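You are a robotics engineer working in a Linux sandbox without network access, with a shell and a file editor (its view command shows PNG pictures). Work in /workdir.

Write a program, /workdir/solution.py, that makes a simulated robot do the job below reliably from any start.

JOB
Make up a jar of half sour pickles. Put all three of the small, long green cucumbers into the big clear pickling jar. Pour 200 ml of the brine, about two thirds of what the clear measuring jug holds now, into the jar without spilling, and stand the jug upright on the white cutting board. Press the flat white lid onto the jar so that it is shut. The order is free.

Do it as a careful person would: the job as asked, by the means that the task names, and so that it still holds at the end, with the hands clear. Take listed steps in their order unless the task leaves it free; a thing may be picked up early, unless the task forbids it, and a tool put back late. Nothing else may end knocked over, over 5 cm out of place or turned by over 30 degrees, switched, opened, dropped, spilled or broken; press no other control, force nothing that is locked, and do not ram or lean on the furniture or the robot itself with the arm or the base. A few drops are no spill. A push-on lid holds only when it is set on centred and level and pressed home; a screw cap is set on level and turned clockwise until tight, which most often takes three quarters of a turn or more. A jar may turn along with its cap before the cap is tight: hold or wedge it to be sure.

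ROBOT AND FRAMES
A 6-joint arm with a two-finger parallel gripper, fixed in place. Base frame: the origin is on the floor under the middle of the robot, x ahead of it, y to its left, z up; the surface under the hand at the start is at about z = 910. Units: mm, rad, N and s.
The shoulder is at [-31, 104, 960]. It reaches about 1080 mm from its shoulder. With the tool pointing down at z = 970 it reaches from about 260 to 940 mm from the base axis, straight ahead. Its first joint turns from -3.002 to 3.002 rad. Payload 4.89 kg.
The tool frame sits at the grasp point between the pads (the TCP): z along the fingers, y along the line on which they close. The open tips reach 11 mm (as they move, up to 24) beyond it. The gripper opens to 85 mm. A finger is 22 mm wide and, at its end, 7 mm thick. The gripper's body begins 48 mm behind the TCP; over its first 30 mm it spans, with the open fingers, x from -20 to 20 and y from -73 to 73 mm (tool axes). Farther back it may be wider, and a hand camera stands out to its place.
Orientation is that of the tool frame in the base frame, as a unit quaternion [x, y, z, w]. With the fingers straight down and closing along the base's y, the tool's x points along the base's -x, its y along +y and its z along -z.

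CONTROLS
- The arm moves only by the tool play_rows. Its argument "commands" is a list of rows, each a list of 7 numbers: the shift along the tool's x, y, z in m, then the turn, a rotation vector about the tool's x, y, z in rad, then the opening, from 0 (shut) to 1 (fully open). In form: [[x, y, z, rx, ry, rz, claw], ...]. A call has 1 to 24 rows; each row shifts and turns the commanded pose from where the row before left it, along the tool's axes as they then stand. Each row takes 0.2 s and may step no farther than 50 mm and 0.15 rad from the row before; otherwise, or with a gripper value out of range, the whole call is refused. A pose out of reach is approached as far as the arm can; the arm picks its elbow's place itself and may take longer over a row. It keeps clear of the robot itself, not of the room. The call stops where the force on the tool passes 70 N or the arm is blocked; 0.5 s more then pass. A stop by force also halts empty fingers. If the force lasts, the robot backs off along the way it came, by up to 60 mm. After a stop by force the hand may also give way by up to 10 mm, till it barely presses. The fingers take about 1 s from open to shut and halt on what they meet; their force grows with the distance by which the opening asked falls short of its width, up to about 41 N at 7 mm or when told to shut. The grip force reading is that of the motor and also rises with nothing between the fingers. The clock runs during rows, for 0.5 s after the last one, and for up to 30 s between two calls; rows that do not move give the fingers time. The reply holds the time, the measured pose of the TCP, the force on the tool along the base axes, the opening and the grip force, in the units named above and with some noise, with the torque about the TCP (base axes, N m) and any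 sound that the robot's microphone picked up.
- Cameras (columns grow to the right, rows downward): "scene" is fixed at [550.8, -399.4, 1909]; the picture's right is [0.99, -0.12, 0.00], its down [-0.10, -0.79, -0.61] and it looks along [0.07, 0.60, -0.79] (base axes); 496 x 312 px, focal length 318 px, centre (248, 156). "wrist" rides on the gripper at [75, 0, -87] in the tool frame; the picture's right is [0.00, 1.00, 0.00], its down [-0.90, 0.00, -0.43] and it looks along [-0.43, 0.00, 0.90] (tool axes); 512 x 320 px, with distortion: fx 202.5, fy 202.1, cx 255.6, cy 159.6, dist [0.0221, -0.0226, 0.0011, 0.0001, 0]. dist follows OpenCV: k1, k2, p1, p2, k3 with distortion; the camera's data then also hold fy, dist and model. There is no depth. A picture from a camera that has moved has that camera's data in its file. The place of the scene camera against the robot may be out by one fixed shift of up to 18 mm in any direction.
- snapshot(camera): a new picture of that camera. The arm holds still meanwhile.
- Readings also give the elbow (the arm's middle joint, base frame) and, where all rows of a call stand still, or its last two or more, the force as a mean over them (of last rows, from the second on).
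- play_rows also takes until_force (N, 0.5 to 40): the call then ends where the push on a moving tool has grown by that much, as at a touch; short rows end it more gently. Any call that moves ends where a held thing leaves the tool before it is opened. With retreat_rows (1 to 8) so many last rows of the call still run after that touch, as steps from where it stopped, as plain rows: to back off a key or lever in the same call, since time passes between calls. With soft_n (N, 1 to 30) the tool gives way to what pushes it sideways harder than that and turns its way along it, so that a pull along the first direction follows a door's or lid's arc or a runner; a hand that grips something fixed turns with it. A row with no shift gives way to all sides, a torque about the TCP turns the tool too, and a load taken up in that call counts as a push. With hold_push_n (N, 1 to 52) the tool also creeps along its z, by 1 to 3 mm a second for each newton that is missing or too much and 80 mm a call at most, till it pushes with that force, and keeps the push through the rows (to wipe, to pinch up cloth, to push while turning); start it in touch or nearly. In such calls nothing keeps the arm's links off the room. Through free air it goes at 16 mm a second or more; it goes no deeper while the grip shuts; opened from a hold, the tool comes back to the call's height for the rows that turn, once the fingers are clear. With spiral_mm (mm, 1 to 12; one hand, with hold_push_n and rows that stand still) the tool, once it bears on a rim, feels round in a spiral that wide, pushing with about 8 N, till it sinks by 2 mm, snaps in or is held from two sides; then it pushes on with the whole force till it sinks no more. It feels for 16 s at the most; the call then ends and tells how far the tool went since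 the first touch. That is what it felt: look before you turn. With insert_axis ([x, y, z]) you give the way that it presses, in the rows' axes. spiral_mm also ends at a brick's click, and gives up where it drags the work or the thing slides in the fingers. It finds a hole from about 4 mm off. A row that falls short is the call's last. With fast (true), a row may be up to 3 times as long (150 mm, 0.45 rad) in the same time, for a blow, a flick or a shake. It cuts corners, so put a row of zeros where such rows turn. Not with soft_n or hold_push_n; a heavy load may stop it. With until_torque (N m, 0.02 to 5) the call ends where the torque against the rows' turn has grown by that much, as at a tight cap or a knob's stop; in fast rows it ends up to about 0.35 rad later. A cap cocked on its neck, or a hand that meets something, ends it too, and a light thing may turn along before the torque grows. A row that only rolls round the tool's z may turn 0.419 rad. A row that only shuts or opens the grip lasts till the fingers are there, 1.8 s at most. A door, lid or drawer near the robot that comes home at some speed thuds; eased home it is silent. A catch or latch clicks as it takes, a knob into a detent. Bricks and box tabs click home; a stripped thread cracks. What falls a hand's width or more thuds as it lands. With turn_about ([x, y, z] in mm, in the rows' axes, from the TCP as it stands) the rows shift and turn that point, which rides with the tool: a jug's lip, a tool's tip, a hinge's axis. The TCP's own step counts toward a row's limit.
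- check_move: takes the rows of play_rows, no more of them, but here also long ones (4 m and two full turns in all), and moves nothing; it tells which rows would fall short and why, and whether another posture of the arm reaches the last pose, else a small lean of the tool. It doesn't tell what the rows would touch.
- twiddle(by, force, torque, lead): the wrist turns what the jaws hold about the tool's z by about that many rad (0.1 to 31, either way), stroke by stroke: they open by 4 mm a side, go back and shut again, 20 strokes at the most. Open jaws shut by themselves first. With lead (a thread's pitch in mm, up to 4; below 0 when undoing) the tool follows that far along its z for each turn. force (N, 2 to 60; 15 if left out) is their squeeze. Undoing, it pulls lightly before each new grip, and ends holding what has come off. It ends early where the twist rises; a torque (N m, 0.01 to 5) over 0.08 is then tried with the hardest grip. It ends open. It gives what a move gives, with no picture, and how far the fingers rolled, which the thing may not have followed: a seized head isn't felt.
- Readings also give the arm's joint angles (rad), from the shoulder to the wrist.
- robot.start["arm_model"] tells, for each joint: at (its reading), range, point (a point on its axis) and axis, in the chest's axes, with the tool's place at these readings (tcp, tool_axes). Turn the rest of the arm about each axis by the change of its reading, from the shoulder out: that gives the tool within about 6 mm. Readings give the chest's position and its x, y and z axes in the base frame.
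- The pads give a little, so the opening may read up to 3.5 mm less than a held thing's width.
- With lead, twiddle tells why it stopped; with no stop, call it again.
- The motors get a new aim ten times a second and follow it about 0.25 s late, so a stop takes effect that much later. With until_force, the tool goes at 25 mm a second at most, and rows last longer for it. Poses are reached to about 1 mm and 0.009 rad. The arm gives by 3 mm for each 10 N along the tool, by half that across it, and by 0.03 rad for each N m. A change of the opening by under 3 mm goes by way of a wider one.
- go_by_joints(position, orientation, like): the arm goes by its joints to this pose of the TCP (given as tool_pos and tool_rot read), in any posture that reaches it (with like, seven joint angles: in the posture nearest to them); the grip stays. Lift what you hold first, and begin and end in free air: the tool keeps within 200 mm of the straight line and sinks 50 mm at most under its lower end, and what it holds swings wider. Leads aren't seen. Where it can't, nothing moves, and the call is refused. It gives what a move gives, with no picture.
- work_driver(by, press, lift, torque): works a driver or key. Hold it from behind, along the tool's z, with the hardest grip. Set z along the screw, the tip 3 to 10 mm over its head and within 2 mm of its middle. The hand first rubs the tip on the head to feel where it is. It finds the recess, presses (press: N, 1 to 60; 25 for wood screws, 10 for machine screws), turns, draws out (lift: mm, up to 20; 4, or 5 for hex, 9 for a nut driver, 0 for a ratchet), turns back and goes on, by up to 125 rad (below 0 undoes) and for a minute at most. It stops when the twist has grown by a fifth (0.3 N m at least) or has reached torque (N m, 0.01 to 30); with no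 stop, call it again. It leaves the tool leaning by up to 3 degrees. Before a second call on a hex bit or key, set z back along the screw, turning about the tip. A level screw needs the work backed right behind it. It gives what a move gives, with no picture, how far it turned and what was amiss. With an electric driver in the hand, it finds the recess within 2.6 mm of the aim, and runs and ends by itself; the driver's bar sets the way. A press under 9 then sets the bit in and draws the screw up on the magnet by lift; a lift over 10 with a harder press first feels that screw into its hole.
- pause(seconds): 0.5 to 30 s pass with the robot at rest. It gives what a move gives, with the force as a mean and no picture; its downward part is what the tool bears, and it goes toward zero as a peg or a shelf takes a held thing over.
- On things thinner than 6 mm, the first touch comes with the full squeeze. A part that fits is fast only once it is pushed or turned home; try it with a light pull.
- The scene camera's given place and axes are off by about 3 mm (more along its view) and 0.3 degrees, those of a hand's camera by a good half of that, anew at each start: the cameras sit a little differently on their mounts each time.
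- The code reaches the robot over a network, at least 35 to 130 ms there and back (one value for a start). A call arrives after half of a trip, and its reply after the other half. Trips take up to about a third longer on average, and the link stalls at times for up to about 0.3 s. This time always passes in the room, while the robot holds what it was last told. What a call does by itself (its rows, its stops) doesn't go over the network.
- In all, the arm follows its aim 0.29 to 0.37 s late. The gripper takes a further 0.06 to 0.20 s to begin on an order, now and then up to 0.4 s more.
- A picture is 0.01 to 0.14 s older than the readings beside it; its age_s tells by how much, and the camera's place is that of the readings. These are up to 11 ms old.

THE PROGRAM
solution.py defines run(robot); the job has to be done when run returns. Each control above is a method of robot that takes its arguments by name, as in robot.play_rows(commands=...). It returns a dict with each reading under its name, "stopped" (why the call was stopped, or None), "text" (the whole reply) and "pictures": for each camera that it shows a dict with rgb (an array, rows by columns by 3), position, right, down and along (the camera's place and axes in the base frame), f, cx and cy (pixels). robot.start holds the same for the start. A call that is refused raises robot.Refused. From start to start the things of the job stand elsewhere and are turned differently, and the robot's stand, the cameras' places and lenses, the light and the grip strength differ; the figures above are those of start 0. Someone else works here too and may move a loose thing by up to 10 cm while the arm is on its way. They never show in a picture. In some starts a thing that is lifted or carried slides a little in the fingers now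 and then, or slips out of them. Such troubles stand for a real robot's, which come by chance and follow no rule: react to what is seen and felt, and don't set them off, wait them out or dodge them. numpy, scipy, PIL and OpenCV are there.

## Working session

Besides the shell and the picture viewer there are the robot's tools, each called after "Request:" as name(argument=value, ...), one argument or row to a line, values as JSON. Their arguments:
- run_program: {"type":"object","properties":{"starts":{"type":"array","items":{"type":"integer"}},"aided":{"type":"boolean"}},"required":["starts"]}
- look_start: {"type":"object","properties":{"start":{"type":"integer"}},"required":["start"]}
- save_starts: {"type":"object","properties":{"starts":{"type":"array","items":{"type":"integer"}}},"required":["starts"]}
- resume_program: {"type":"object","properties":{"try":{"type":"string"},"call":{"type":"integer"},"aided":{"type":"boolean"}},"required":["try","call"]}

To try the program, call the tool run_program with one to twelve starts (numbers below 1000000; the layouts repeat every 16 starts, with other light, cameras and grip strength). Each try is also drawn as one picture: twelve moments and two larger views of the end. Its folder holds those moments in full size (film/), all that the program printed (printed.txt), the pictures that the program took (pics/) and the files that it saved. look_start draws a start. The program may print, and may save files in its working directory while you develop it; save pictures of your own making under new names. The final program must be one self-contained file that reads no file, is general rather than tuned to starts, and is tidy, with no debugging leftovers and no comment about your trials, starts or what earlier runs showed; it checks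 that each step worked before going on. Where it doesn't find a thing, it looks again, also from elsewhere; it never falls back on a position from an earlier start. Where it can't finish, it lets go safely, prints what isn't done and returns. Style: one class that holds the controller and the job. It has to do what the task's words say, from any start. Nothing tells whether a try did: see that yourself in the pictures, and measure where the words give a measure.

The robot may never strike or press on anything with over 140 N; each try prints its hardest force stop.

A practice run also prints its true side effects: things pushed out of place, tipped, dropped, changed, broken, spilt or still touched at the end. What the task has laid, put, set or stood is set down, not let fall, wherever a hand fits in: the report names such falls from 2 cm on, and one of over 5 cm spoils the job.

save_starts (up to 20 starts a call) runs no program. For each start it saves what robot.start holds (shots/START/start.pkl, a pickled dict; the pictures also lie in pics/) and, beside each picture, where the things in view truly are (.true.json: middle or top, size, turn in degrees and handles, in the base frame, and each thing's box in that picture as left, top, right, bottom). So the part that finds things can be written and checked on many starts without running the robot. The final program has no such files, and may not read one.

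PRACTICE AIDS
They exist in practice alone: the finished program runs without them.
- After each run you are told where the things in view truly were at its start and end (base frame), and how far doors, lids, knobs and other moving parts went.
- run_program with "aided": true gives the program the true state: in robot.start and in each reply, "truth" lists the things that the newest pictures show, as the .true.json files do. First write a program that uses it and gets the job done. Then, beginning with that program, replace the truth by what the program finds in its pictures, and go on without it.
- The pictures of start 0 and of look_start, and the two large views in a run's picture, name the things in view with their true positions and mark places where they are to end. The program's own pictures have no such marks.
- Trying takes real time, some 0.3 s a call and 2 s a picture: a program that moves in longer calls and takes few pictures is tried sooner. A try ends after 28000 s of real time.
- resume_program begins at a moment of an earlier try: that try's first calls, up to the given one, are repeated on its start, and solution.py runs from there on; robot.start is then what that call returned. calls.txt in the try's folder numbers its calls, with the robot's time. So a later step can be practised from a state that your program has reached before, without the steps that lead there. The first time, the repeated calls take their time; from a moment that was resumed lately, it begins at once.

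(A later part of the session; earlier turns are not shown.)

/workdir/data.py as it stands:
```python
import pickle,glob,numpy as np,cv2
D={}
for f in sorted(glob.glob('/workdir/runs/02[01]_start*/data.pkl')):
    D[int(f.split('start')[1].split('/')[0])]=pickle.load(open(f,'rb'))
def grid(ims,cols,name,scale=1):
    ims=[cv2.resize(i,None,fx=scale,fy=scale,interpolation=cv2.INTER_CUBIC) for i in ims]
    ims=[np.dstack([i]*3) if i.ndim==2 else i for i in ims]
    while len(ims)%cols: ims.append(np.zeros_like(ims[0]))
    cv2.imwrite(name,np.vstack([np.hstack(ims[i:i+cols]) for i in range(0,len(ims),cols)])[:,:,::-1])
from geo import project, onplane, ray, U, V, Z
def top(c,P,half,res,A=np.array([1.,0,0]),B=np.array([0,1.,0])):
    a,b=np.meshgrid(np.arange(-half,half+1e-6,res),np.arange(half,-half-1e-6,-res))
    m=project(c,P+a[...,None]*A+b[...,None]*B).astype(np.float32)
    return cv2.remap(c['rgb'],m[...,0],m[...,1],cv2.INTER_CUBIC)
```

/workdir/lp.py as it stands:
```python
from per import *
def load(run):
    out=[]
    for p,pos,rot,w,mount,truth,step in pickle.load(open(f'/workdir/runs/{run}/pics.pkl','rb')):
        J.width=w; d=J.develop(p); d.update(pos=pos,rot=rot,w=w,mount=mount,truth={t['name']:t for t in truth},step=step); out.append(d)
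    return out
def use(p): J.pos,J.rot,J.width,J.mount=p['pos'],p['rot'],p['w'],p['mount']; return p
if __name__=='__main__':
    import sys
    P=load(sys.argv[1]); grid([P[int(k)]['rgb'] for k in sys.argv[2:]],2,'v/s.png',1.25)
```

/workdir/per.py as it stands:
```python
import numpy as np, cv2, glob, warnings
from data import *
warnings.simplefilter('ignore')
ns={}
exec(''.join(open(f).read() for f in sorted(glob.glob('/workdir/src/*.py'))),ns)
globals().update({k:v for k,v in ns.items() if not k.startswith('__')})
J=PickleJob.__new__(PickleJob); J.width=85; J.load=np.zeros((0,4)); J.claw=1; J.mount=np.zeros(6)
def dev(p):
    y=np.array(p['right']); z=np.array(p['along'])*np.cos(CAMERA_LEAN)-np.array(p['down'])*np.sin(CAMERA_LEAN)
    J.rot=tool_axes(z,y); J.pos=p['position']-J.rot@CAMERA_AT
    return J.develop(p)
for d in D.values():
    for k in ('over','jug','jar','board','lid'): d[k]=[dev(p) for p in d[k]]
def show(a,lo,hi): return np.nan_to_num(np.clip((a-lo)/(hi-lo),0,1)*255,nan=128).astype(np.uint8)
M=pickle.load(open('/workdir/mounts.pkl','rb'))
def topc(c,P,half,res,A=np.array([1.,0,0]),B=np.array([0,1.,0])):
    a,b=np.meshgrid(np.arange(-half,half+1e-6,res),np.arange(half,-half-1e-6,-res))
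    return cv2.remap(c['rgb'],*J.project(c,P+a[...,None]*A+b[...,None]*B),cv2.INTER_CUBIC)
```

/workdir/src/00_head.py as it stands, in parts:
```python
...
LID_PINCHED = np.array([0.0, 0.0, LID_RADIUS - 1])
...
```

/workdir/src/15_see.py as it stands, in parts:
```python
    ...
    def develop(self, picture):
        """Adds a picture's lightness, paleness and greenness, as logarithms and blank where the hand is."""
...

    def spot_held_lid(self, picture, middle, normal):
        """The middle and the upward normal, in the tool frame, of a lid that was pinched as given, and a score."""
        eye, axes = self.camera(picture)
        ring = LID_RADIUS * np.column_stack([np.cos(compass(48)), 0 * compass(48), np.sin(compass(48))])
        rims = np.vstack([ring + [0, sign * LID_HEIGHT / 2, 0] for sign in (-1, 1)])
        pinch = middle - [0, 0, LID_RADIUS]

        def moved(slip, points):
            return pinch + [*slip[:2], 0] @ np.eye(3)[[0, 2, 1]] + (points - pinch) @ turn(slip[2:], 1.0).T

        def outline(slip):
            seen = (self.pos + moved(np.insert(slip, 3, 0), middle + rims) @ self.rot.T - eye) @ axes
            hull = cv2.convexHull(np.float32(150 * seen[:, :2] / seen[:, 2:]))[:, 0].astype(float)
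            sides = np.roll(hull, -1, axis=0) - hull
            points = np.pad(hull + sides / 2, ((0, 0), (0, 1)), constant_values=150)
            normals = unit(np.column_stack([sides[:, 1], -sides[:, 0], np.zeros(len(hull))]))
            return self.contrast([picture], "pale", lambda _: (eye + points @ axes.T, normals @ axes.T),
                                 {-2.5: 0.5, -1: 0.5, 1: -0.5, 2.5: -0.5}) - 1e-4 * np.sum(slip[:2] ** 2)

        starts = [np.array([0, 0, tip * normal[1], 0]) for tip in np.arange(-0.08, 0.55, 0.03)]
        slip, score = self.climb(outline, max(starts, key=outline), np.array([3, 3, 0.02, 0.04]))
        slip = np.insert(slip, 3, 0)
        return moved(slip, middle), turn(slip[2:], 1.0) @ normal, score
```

```bash
cd /workdir && cat mock.py; cat t9.py; ls
```

```text
"""Offline check of the plans on given or random layouts."""
from per import *
import sys,time
def job(board,jar,jug,spout,lid):
    s=PickleJob.__new__(PickleJob)
    class R: start={'tool_pos':[400,300,1300],'tool_rot':[0,1,0,0],'joint angles':[.6,0,0,1.3,1.3,1.57,.6],'grip_width':85}
    s.__init__(R); s.board=board+20*U-2*V; s.along=U; s.into=V; s.jar,s.jug,s.spout,s.lid=jar,jug,spout,lid; s.unsure=False
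    return s
if __name__=='__main__':
  for k,d in D.items():
    t=d['t0']; s=job(t['board'],t['jar'],t['jug'],t['spout'],t['lid']); t0=time.time()
    g=s.workable_grip(s.jug,s.spout)
    print(k,None if g is None else (g[1][:,2].round(2),g[1][2,0].round(2)),round(time.time()-t0,1),end=' ')
    s.drop_pose()
    cs=[(np.array(c['centre']),np.radians(c['yaw'])) for c in t['cuc']]
    for i,c in enumerate(cs):
        s.cucumbers=cs[:i]+cs[i+1:]; r,p=s.cucumber_grip(*c); print((round(r),float(p[1][2,0].round(2))),end=' ')
    print(flush=True)
from mock import *
for k,d in D.items():
    t=d['t0']; s=job(t['board'],t['jar'],t['jug'],t['spout'],t['lid']); t0=time.time()
    s.jug=s.spot_on_counter(-10,-20,BOARD_Z); s.spout=-1
    s.lid=s.spot_on_counter(540,FRONT+15)
    out=[]
    for facing in (1,-1):
        try:
            poses,n=s.lid_grip(facing); al=s.track(poses); side=s.hooking_side(LID_PINCHED,n,poses[-1],al[-1])
            out.append((round(wrap(bearing(poses[0][1][:,2])-np.pi/4),2),n[1],al[0].round(1).tolist(),None if side is None else round(side,2)))
        except RuntimeError as e: out.append(e)
    s.fingertips_at(s.jar+195*UP)
    print(k,out,round(time.time()-t0,1),flush=True)
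__pycache__
data.py
dev_base.py
e1.py
e10.py
e11.py
e12.py
e2.py
e3.py
e4.py
e5.py
e6.py
e7.py
e8.py
e9.py
ed.py
ev.py
full.py
geo.py
jarset.py
lp.py
mk.sh
mkfinal.sh
mock.py
mounts.pkl
old
per.py
pics
runs
sheet.py
shots
solution.py
src
start0
t1.py
t10.py
t11.py
t2.py
t3.py
t4.py
t5.py
t6.py
t7.py
t8.py
t9.py
tail.py
v
xlib.py
```

```bash
cd /workdir && ls runs | awk -F_ '{a[$1]=a[$1]" "substr($2,6)} END{for(k in a) print k":"a[k]}' | sort | tail -16; ls runs/*/pics.pkl | wc -l; cat per.py | head -30; cat t8.py | head -30
```

```text
013: 9
014: 9
015: 9
016: 0 25 3 9
017: 0
018: 0
019: 0
020: 16 17 18 19 20 21 22 23
021: 24 25 26 27 28 29 30 31
022: 0
023: 1
024: 0 6
025: 0 10 13 4
026: 34 37 39 40
027: 5 7
028: 41 42 43 44 45 46 47 48 49 50 51 52
20
import numpy as np, cv2, glob, warnings
from data import *
warnings.simplefilter('ignore')
ns={}
exec(''.join(open(f).read() for f in sorted(glob.glob('/workdir/src/*.py'))),ns)
globals().update({k:v for k,v in ns.items() if not k.startswith('__')})
J=PickleJob.__new__(PickleJob); J.width=85; J.load=np.zeros((0,4)); J.claw=1; J.mount=np.zeros(6)
def dev(p):
    y=np.array(p['right']); z=np.array(p['along'])*np.cos(CAMERA_LEAN)-np.array(p['down'])*np.sin(CAMERA_LEAN)
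    J.rot=tool_axes(z,y); J.pos=p['position']-J.rot@CAMERA_AT
    return J.develop(p)
for d in D.values():
    for k in ('over','jug','jar','board','lid'): d[k]=[dev(p) for p in d[k]]
def show(a,lo,hi): return np.nan_to_num(np.clip((a-lo)/(hi-lo),0,1)*255,nan=128).astype(np.uint8)
M=pickle.load(open('/workdir/mounts.pkl','rb'))
def topc(c,P,half,res,A=np.array([1.,0,0]),B=np.array([0,1.,0])):
    a,b=np.meshgrid(np.arange(-half,half+1e-6,res),np.arange(half,-half-1e-6,-res))
    return cv2.remap(c['rgb'],*J.project(c,P+a[...,None]*A+b[...,None]*B),cv2.INTER_CUBIC)
from mock import *
for k in (20,22,26,30):
    t=D[k]['t0']; s=job(t['board'],t['jar'],t['jug'],t['spout'],t['lid'])
    rooms=np.array([s.room_at_jug(g,s.jug,s.spout,60) for g in s.rim_grips()]); print(k,rooms.round().reshape(5,-1))
    print([round(max(s.room_at_jug(g,s.jug,s.spout+a,80) for g in s.handle_grips()),0) for a in compass(18)])
```

```bash
cd /workdir && for r in 016 020 021; do for d in runs/${r}_start*; do echo "$d: $(ls $d | tr '\n' ' ' | cut -c1-90) | $(grep -i -E 'tilt|slip|left the tool|thud' $d/printed.txt | wc -l)"; done; done; sed -n 1,30p runs/021_start31/printed.txt | cut -c1-200
```

```text
runs/016_start0: calls.txt film film.png pics printed.txt solution.py  | 0
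runs/016_start25: calls.txt film film.png pics printed.txt solution.py  | 0
runs/016_start3: calls.txt film film.png pics printed.txt solution.py  | 0
runs/016_start9: calls.txt film film.png pics printed.txt solution.py  | 0
runs/020_start16: calls.txt data.pkl film film.png pics printed.txt solution.py  | 0
runs/020_start17: calls.txt data.pkl film film.png pics printed.txt solution.py  | 0
runs/020_start18: calls.txt data.pkl film film.png pics printed.txt solution.py  | 0
runs/020_start19: calls.txt data.pkl film film.png pics printed.txt solution.py  | 0
runs/020_start20: calls.txt data.pkl film film.png pics printed.txt solution.py  | 0
runs/020_start21: calls.txt data.pkl film film.png pics printed.txt solution.py  | 0
runs/020_start22: calls.txt data.pkl film film.png pics printed.txt solution.py  | 0
runs/020_start23: calls.txt data.pkl film film.png pics printed.txt solution.py  | 0
runs/021_start24: calls.txt data.pkl film film.png pics printed.txt solution.py  | 0
runs/021_start25: calls.txt data.pkl film film.png pics printed.txt solution.py  | 0
runs/021_start26: calls.txt data.pkl film film.png pics printed.txt solution.py  | 0
runs/021_start27: calls.txt data.pkl film film.png pics printed.txt solution.py  | 0
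runs/021_start28: calls.txt data.pkl film film.png pics printed.txt solution.py  | 0
runs/021_start29: calls.txt data.pkl film film.png pics printed.txt solution.py  | 0
runs/021_start30: calls.txt data.pkl film film.png pics printed.txt solution.py  | 0
runs/021_start31: calls.txt data.pkl film film.png pics printed.txt solution.py  | 0
```

```bash
cd /workdir && cat > hl.py <<'EOF'
from lp import *
import glob,re,sys
def lidset():
    out=[]
    for f in sorted(glob.glob('runs/*/pics.pkl')):
        run=f.split('/')[1]
        raw=pickle.load(open(f,'rb'))
        for k,(p,pos,rot,w,mount,truth,step) in enumerate(raw):
            t=[t for t in truth if t['name']=='jar lid']
            if 9<w<17 and t and np.linalg.norm(t[0]['centre']-pos)<90:
                J.width=w; d=J.develop(p); d.update(pos=pos,rot=rot,w=w,mount=mount,t=t[0],name=f'{run}:{k}'); out.append(d)
    return out
if __name__=='__main__':
  for p in lidset():
    use(p); up=np.array([0,np.sign(p['rot'][2,1]),0.])
    m,n,s=J.spot_held_lid(p,LID_PINCHED,up)
    true=(p['t']['centre']-p['pos'])@p['rot']
    print(p['name'],'true',true.round(1),'tilt',p['t']['tilt'],'est',m.round(1),'tilt',round(np.degrees(np.arccos((p['rot']@n)[2])),1),round(s,2))
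EOF
python3 hl.py; grep -l "lid" runs/01[0-9]*/printed.txt | head -30; for d in runs/02[01]_start*; do python3 - "$d" <<'EOF'
import pickle,sys,numpy as np
d=pickle.load(open(sys.argv[1]+'/data.pkl','rb'))
if sys.argv[1].endswith('16'): print(type(d), list(d) if isinstance(d,dict) else len(d))
EOF
done
```

```text
024_start6:92 true [ 0.1 -2.3 60.9] tilt 15 est [-1.  -2.7 61.2] tilt 15.3 0.39
024_start6:93 true [ 0.  -1.9 61.1] tilt 12 est [-0.8 -3.6 60.8] tilt 13.6 0.45
025_start0:29 true [ 0.5 -2.6 61.4] tilt 15 est [-0.6 -3.1 60.7] tilt 15.6 0.44
025_start0:30 true [-0.1 -2.5 62. ] tilt 12 est [-0.  -4.1 65.5] tilt 13.5 0.36
025_start10:30 true [-1.  -1.6 62.5] tilt 14 est [-0.6 -2.8 60.1] tilt 15.2 0.39
025_start10:31 true [-0.3 -1.7 62.3] tilt 12 est [-0.9 -2.8 62.4] tilt 12.4 0.48
025_start13:29 true [-0.2 -2.3 62. ] tilt 15 est [ 0.1 -2.5 65. ] tilt 14.9 0.29
025_start13:30 true [-0.5 -1.7 61.9] tilt 12 est [ 1.  -3.8 58.3] tilt 13.7 0.24
025_start4:31 true [-0.9 -1.7 61.5] tilt 14 est [-0.3 -3.6 60.7] tilt 15.8 0.27
025_start4:32 true [-1.  -2.3 61.4] tilt 12 est [-0.  -3.6 56.8] tilt 13.1 0.25
028_start41:29 true [ 0.7 -1.8 64.5] tilt 14 est [-6.  -2.2 63.1] tilt 14.3 0.35
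028_start41:30 true [ 0.7 -2.4 64.6] tilt 13 est [-1.9 -1.8 65. ] tilt 12.3 0.28
028_start42:30 true [-0.2 -1.6 59.9] tilt 15 est [-1.8 -3.5 58.9] tilt 15.9 0.36
028_start42:31 true [-0.1 -2.5 59.9] tilt 11 est [-1.8 -2.1 64.2] tilt 11.2 0.44
028_start44:29 true [ 0.7 -1.5 62.1] tilt 15 est [-1.2 -2.2 61.4] tilt 14.7 0.35
028_start44:30 true [ 0.  -2.  62.7] tilt 12 est [-0.8 -2.7 59.4] tilt 12.9 0.46
028_start45:29 true [ 0.1 -2.3 63.5] tilt 15 est [ 0.8 -2.9 57.7] tilt 15.4 0.47
028_start45:30 true [ 0.7 -1.9 63.5] tilt 12 est [ 1.9 -3.4 59.4] tilt 12.8 0.26
028_start46:31 true [ 0.3 -2.3 61.5] tilt 14 est [-1.8 -1.8 65.2] tilt 14.2 0.33
028_start46:32 true [-0.3 -1.9 61.5] tilt 13 est [-1.5 -2.2 58.3] tilt 13.0 0.35
028_start47:29 true [ 1.4 -1.9 61.2] tilt 14 est [ 1.1 -2.3 62.1] tilt 14.7 0.45
028_start47:30 true [ 1.5 -1.9 61.4] tilt 12 est [ 1.1 -2.  62.2] tilt 12.3 0.29
028_start48:29 true [ 0.3 -1.6 61.2] tilt 15 est [ 0.2 -2.8 60.6] tilt 15.3 0.5
028_start48:30 true [-0.1 -1.6 62.2] tilt 12 est [-0.6 -2.  70.1] tilt 11.8 0.46
028_start49:30 true [ 0.9 -1.  62. ] tilt 14 est [-0.5 -1.7 58.4] tilt 14.2 0.42
028_start49:31 true [ 0.5 -1.6 61.8] tilt 13 est [ 0.5 -0.9 61.2] tilt 12.1 0.22
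028_start50:29 true [-0.2 -2.7 62.8] tilt 15 est [ 0.6 -1.  61.6] tilt 13.5 0.36
028_start50:30 true [-0.5 -2.1 63.5] tilt 14 est [-1.  -3.3 60.3] tilt 14.5 0.34
028_start51:29 true [ 1.6 -1.7 63.2] tilt 14 est [-2.1 -2.7 54.3] tilt 15.3 0.37
028_start51:30 true [ 1.8 -1.2 63.9] tilt 12 est [-1.1 -1.  63.4] tilt 11.1 0.2
028_start52:32 true [ 0.9 -2.5 66.1] tilt 15 est [ 1.3 -2.1 67.8] tilt 14.6 0.44
028_start52:33 true [ 1.6 -2.1 66.4] tilt 13 est [ 0.1 -1.9 67.3] tilt 12.4 0.3
runs/013_start9/printed.txt
runs/014_start9/printed.txt
<class 'dict'> ['over', 't0', 'jug', 'jar', 'board', 'lid', 't1']
```

```bash
cd /workdir && for d in runs/01[0-9]_start*; do echo "== $d $(wc -l < $d/printed.txt) $(wc -l < $d/calls.txt)"; done; tail -12 runs/016_start25/printed.txt | cut -c1-200; echo; tail -8 runs/016_start3/printed.txt | cut -c1-200; python3 - <<'EOF'
import pickle,glob,numpy as np
for f in sorted(glob.glob('/workdir/runs/02[01]_*/data.pkl')):
    d=pickle.load(open(f,'rb')); a,b=d['t0'],d['t1']
    try:
        A={t['name']:t for t in a if 'centre' in t}; B={t['name']:t for t in b if 'centre' in t}
        print(f[14:25],[(n,np.round(np.array(B[n]['centre'])-A[n]['centre'])) for n in A if n in B and 'cucumber' not in n and 'lime' not in n and np.linalg.norm(np.array(B[n]['centre'])-A[n]['centre'])>5])
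    except Exception as e: print(f,type(a),e); break
EOF
```

```text
== runs/010_start9 12 35
== runs/011_start9 7 66
== runs/012_start9 20 63
== runs/013_start9 14 45
== runs/014_start9 13 44
== runs/015_start9 18 77
== runs/016_start0 11 42
== runs/016_start25 11 42
== runs/016_start3 11 42
== runs/016_start9 11 42
== runs/017_start0 21 56
== runs/018_start0 16 78
== runs/019_start0 11 87
start 30.1 11.8 29.5 0 [-0.3  0.  71.8] 
up 31.6 11.8 28.8 0 [-0.1 -0.5 71.9] 
up 33.2 11.8 28.8 0 [-0.7 -0.1 71.7] 
up 34.7 11.8 28.6 0 [-0.4  0.  71.9] 
in 36.4 11.8 28.9 0 [-1.2 -0.1 72. ] 
in 38.2 11.8 28.8 1 [-0.7 -0.4 72. ] 
wait 48.8 11.7 28.8 1 [-0.6 -0.5 72.3] 
pitch 50.4 11.9 28.4 24 [-0.5 -1.  71.9] 
pitch 51.9 11.9 28.2 47 [-0.5 -1.1 72. ] 
fast 53.2 11.9 28.5 47 [ 0.  -0.7 72.1] 
fast 54.6 11.9 28.9 47 [-0.1 -1.4 72.2] 

up 35.7 12.5 28.1 17 [  1.2 -16.9  70.5] 
in 37.5 12.5 27.5 17 [  0.9 -17.2  70.1] 
in 39.3 12.5 27.9 17 [  0.8 -16.9  70.6] 
wait 49.9 12.5 27.5 17 [  1.7 -16.9  70.2] 
pitch 51.7 12.5 27.4 40 [  1.1 -17.5  70.7] 
pitch 53.2 12.5 27.6 63 [  1.8 -16.5  70. ] 
fast 54.6 12.5 27.4 63 [  0.6 -17.4  70.3] 
fast 56.0 12.5 27.1 63 [  1.5 -17.3  69.6] 
020_start16 []
020_start17 []
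020_start18 []
020_start19 []
020_start20 []
020_start21 []
020_start22 []
020_start23 []
021_start24 []
021_start25 []
021_start26 []
021_start27 []
021_start28 []
021_start29 []
021_start30 []
021_start31 []
```

```bash
cd /workdir && cat data.py | head -30; for s in 0 9 3; do echo == $s; cat runs/016_start$s/printed.txt | cut -c1-100 | head -6; done; cat runs/017_start0/printed.txt | cut -c1-110 | head -22; cat runs/018_start0/printed.txt | cut -c1-130
```

```text
import pickle,glob,numpy as np,cv2
D={}
for f in sorted(glob.glob('/workdir/runs/02[01]_start*/data.pkl')):
    D[int(f.split('start')[1].split('/')[0])]=pickle.load(open(f,'rb'))
def grid(ims,cols,name,scale=1):
    ims=[cv2.resize(i,None,fx=scale,fy=scale,interpolation=cv2.INTER_CUBIC) for i in ims]
    ims=[np.dstack([i]*3) if i.ndim==2 else i for i in ims]
    while len(ims)%cols: ims.append(np.zeros_like(ims[0]))
    cv2.imwrite(name,np.vstack([np.hstack(ims[i:i+cols]) for i in range(0,len(ims),cols)])[:,:,::-1])
from geo import project, onplane, ray, U, V, Z
def top(c,P,half,res,A=np.array([1.,0,0]),B=np.array([0,1.,0])):
    a,b=np.meshgrid(np.arange(-half,half+1e-6,res),np.arange(half,-half-1e-6,-res))
    m=project(c,P+a[...,None]*A+b[...,None]*B).astype(np.float32)
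    return cv2.remap(c['rgb'],m[...,0],m[...,1],cv2.INTER_CUBIC)
== 0
start 32.2 12.0 41.1 0 [ 0.1 -0.6 71.6] 
up 33.7 11.8 40.5 1 [ 0.3 -1.2 71.5] 
up 35.2 11.8 40.9 1 [ 0.4 -1.2 71.5] 
up 36.7 11.8 40.9 1 [ 0.4 -1.5 71.6] 
in 38.4 11.8 40.9 1 [ 0.9 -1.2 71.4] 
in 40.1 11.8 41.2 1 [ 0.6 -1.6 71.4] 
== 9
start 32.4 12.1 35.8 0 [ 0.4 -0.2 70.6] 
up 34.0 12.1 35.7 0 [ 0.4 -0.  71.4] 
up 35.7 12.1 35.6 0 [ 0.2 -0.  70.6] 
up 37.4 12.1 36.6 0 [ 0.8  0.2 71. ] 
in 39.3 12.1 35.8 0 [ 0.9 -0.7 70.9] 
in 41.1 12.1 35.4 0 [ 0.4 -0.6 71.1] 
== 3
start 31.0 12.1 27.9 0 [ 0.8  0.1 71.2] 
up 32.6 12.5 16.1 17 [  1.4 -17.2  70.2] 
up 34.1 12.5 27.0 17 [  1.4 -17.3  70.3] 
up 35.7 12.5 28.1 17 [  1.2 -16.9  70.5] 
in 37.5 12.5 27.5 17 [  0.9 -17.2  70.1] 
in 39.3 12.5 27.9 17 [  0.8 -16.9  70.6] 
start 31.2 11.7 40.7 0 [ 0.6 -0.7 62. ] 
up 34.5 11.7 40.9 1 [ 0.6 -1.3 61.2] 
 t 36.8 p [577.8, -30.0, 1201.8] F [0.1, 0.3, 0.0] T [-0.01, 0.01, -0.03] w 11.7 41.1 q [-0.82, 0.18, 1.58, 0.
yaw t 38.7 p [591.8, -16.4, 1199.7] F [0.5, 0.7, 0.0] T [-0.03, 0.0, -0.08] w 11.7 40.9 q [-0.82, -0.06, 1.85,
 38.7 11.7 40.9 1 [ 0.2 -0.9 60.8] 
yaw t 40.6 p [604.6, -2.3, 1200.7] F [-0.4, 0.7, -0.6] T [0.02, 0.07, -0.04] w 11.7 40.8 q [-0.63, -0.24, 2.0,
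 40.6 11.7 40.8 1 [ 0.2 -1.  61.1] 
yaw t 42.5 p [619.5, 11.5, 1200.3] F [-0.2, 0.1, -0.8] T [0.02, 0.06, 0.01] w 11.7 40.7 q [-0.22, -0.2, 1.97, 
 42.5 11.7 40.7 1 [ 0.7 -1.6 60.8] 
view t 47.0 p [655.8, 343.6, 1241.9] F [0.0, -0.3, -0.3] T [0.0, 0.04, 0.02] w 11.7 40.9 q [0.57, 0.37, 1.13, 
[([714.0, 331.0, 1229.0], 12), ([791.0, 315.0, 1005.0], 0)]
[([798.0, 313.0, 1134.0], 13), ([791.0, 315.0, 1005.0], 0)]
down t 54.1 p [739.5, 324.8, 1120.1] F [0.4, -0.5, 1.0] T [-0.02, -0.12, 0.03] w 11.7 40.3 q [0.47, 0.51, 1.24
[([798.0, 312.0, 1107.0], 12), ([791.0, 315.0, 1005.0], 0)] [ 739.3449087   325.74970628 1122.24011292]
back t 57.5 p [732.1, 326.3, 1122.3] F [0.3, -0.3, 1.6] T [-0.01, -0.22, 0.02] w 11.7 40.7 q [0.48, 0.5, 1.25,
[([791.0, 313.0, 1109.0], 12), ([791.0, 315.0, 1005.0], 0)]
open t 59.2 p [731.9, 326.4, 1121.9] F [-0.6, -0.2, 2.8] T [-0.05, -0.03, -0.02] w 18.6 0.1 q [0.48, 0.5, 1.25
[([791.0, 314.0, 1108.0], 12), ([791.0, 315.0, 1005.0], 0)]
out t 62.7 p [693.7, 333.9, 1121.2] F [0.4, -0.3, -0.8] T [0.02, 0.0, -0.01] w 18.6 0.0 q [0.52, 0.44, 1.34, -
[([791.0, 315.0, 1099.0], 0), ([791.0, 315.0, 1005.0], 0)]
[([791.0, 315.0, 1099.0], 0), ([791.0, 315.0, 1005.0], 0)]
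 t 79.6 p [781.9, 312.1, 1186.5] F [-0.3, 0.2, 0.5] T [0.01, -0.01, 0.01] w 0.0 31.0 q [0.22, 0.48, 1.0, 1.87, 1.52, -0.12] []
touch t 84.5 p [782.9, 311.1, 1130.9] F [-0.8, -0.3, 1.9] T [0.0, -0.03, -0.01] w 0.0 31.1 q [0.22, 0.48, 1.14, 2.02, 1.52, -0.12]
[([791.0, 315.0, 1099.0], 0, [1093.0, 1105.0]), ([791.0, 315.0, 1005.0], 0, [910.0, 1100.0])]
press t 86.4 p [782.6, 311.0, 1130.8] F [0.0, 0.2, 2.6] T [-0.02, 0.01, 0.03] w 0.0 30.4 q [0.22, 0.48, 1.15, 2.02, 1.52, -0.12] [
[([791.0, 315.0, 1099.0], 0, [1093.0, 1105.0]), ([791.0, 315.0, 1005.0], 0, [910.0, 1100.0])]
press t 88.4 p [782.2, 310.7, 1130.8] F [-0.1, -0.7, 1.6] T [0.01, -0.02, 0.02] w 0.0 30.9 q [0.22, 0.48, 1.16, 2.03, 1.52, -0.12]
[([791.0, 315.0, 1099.0], 0, [1093.0, 1105.0]), ([791.0, 315.0, 1005.0], 0, [910.0, 1100.0])]
press t 90.7 p [782.3, 310.5, 1130.8] F [0.2, -0.2, 2.1] T [0.01, -0.06, 0.0] w 0.0 31.0 q [0.22, 0.47, 1.16, 2.04, 1.52, -0.12] [
[([791.0, 315.0, 1099.0], 0, [1093.0, 1105.0]), ([791.0, 315.0, 1005.0], 0, [910.0, 1100.0])]
press t 92.7 p [782.3, 310.3, 1130.8] F [0.3, 0.9, 2.2] T [-0.02, -0.02, 0.03] w 0.0 31.0 q [0.22, 0.48, 1.16, 2.04, 1.52, -0.12] 
[([791.0, 315.0, 1099.0], 0, [1093.0, 1105.0]), ([791.0, 315.0, 1005.0], 0, [910.0, 1100.0])]
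press t 94.6 p [783.1, 310.6, 1130.8] F [0.2, 0.4, 1.9] T [0.0, 0.04, 0.0] w 0.0 31.1 q [0.22, 0.48, 1.14, 2.02, 1.52, -0.12] ["st
[([791.0, 315.0, 1099.0], 0, [1093.0, 1105.0]), ([791.0, 315.0, 1005.0], 0, [910.0, 1100.0])]
press t 96.5 p [782.8, 310.6, 1130.7] F [-0.6, -0.2, 1.3] T [0.01, 0.02, 0.0] w 0.0 30.8 q [0.22, 0.48, 1.15, 2.03, 1.52, -0.12] [
[([791.0, 315.0, 1099.0], 0, [1093.0, 1105.0]), ([791.0, 315.0, 1005.0], 0, [910.0, 1100.0])]
[([791.0, 315.0, 1099.0], 0, [1093.0, 1105.0]), ([791.0, 315.0, 1005.0], 0, [910.0, 1100.0])]
```

```bash
cd /workdir && cat > t12.py <<'EOF'
from hl import *
import inspect,textwrap
src=open('src/15_see.py').read(); f=src[src.index('    def spot_held_lid'):]
S=lidset()
for w in ('1e-4','1e-3','2e-3','4e-3'):
    loc={}; exec(textwrap.dedent(f.replace('1e-4',w)),ns,loc); E=[]
    for p in S:
        use(p); up=np.array([0,np.sign(p['rot'][2,1]),0.])
        m,n,s=loc['spot_held_lid'](J,p,LID_PINCHED,up)
        true=(p['t']['centre']-p['pos'])@p['rot']
        E.append([*(m-true),np.degrees(np.arccos((p['rot']@n)[2]))-p['t']['tilt'],s])
    E=np.array(E); print(w,'mean',E.mean(0).round(2),'sd',E.std(0).round(2),'max',np.abs(E).max(0).round(1),'min score',E[:,4].min().round(2))
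EOF
python3 t12.py; python3 lp.py 028_start48 30 31; 
```

```text
1e-4 mean [-0.82 -0.57 -0.71  0.36  0.36] sd [1.61 0.87 3.19 0.79 0.08] max [6.7 2.1 8.9 1.8 0.5] min score 0.2
1e-3 mean [-0.72 -0.7  -1.06  0.48  0.35] sd [1.21 0.78 1.83 0.73 0.08] max [4.8 2.1 4.4 1.8 0.5] min score 0.2
2e-3 mean [-0.72 -0.77 -1.21  0.54  0.35] sd [1.22 0.74 1.65 0.67 0.08] max [4.5 2.1 4.4 1.8 0.5] min score 0.2
4e-3 mean [-0.63 -0.77 -1.19  0.54  0.35] sd [0.91 0.64 1.42 0.65 0.08] max [2.2 2.3 4.5 1.9 0.5] min score 0.2
```

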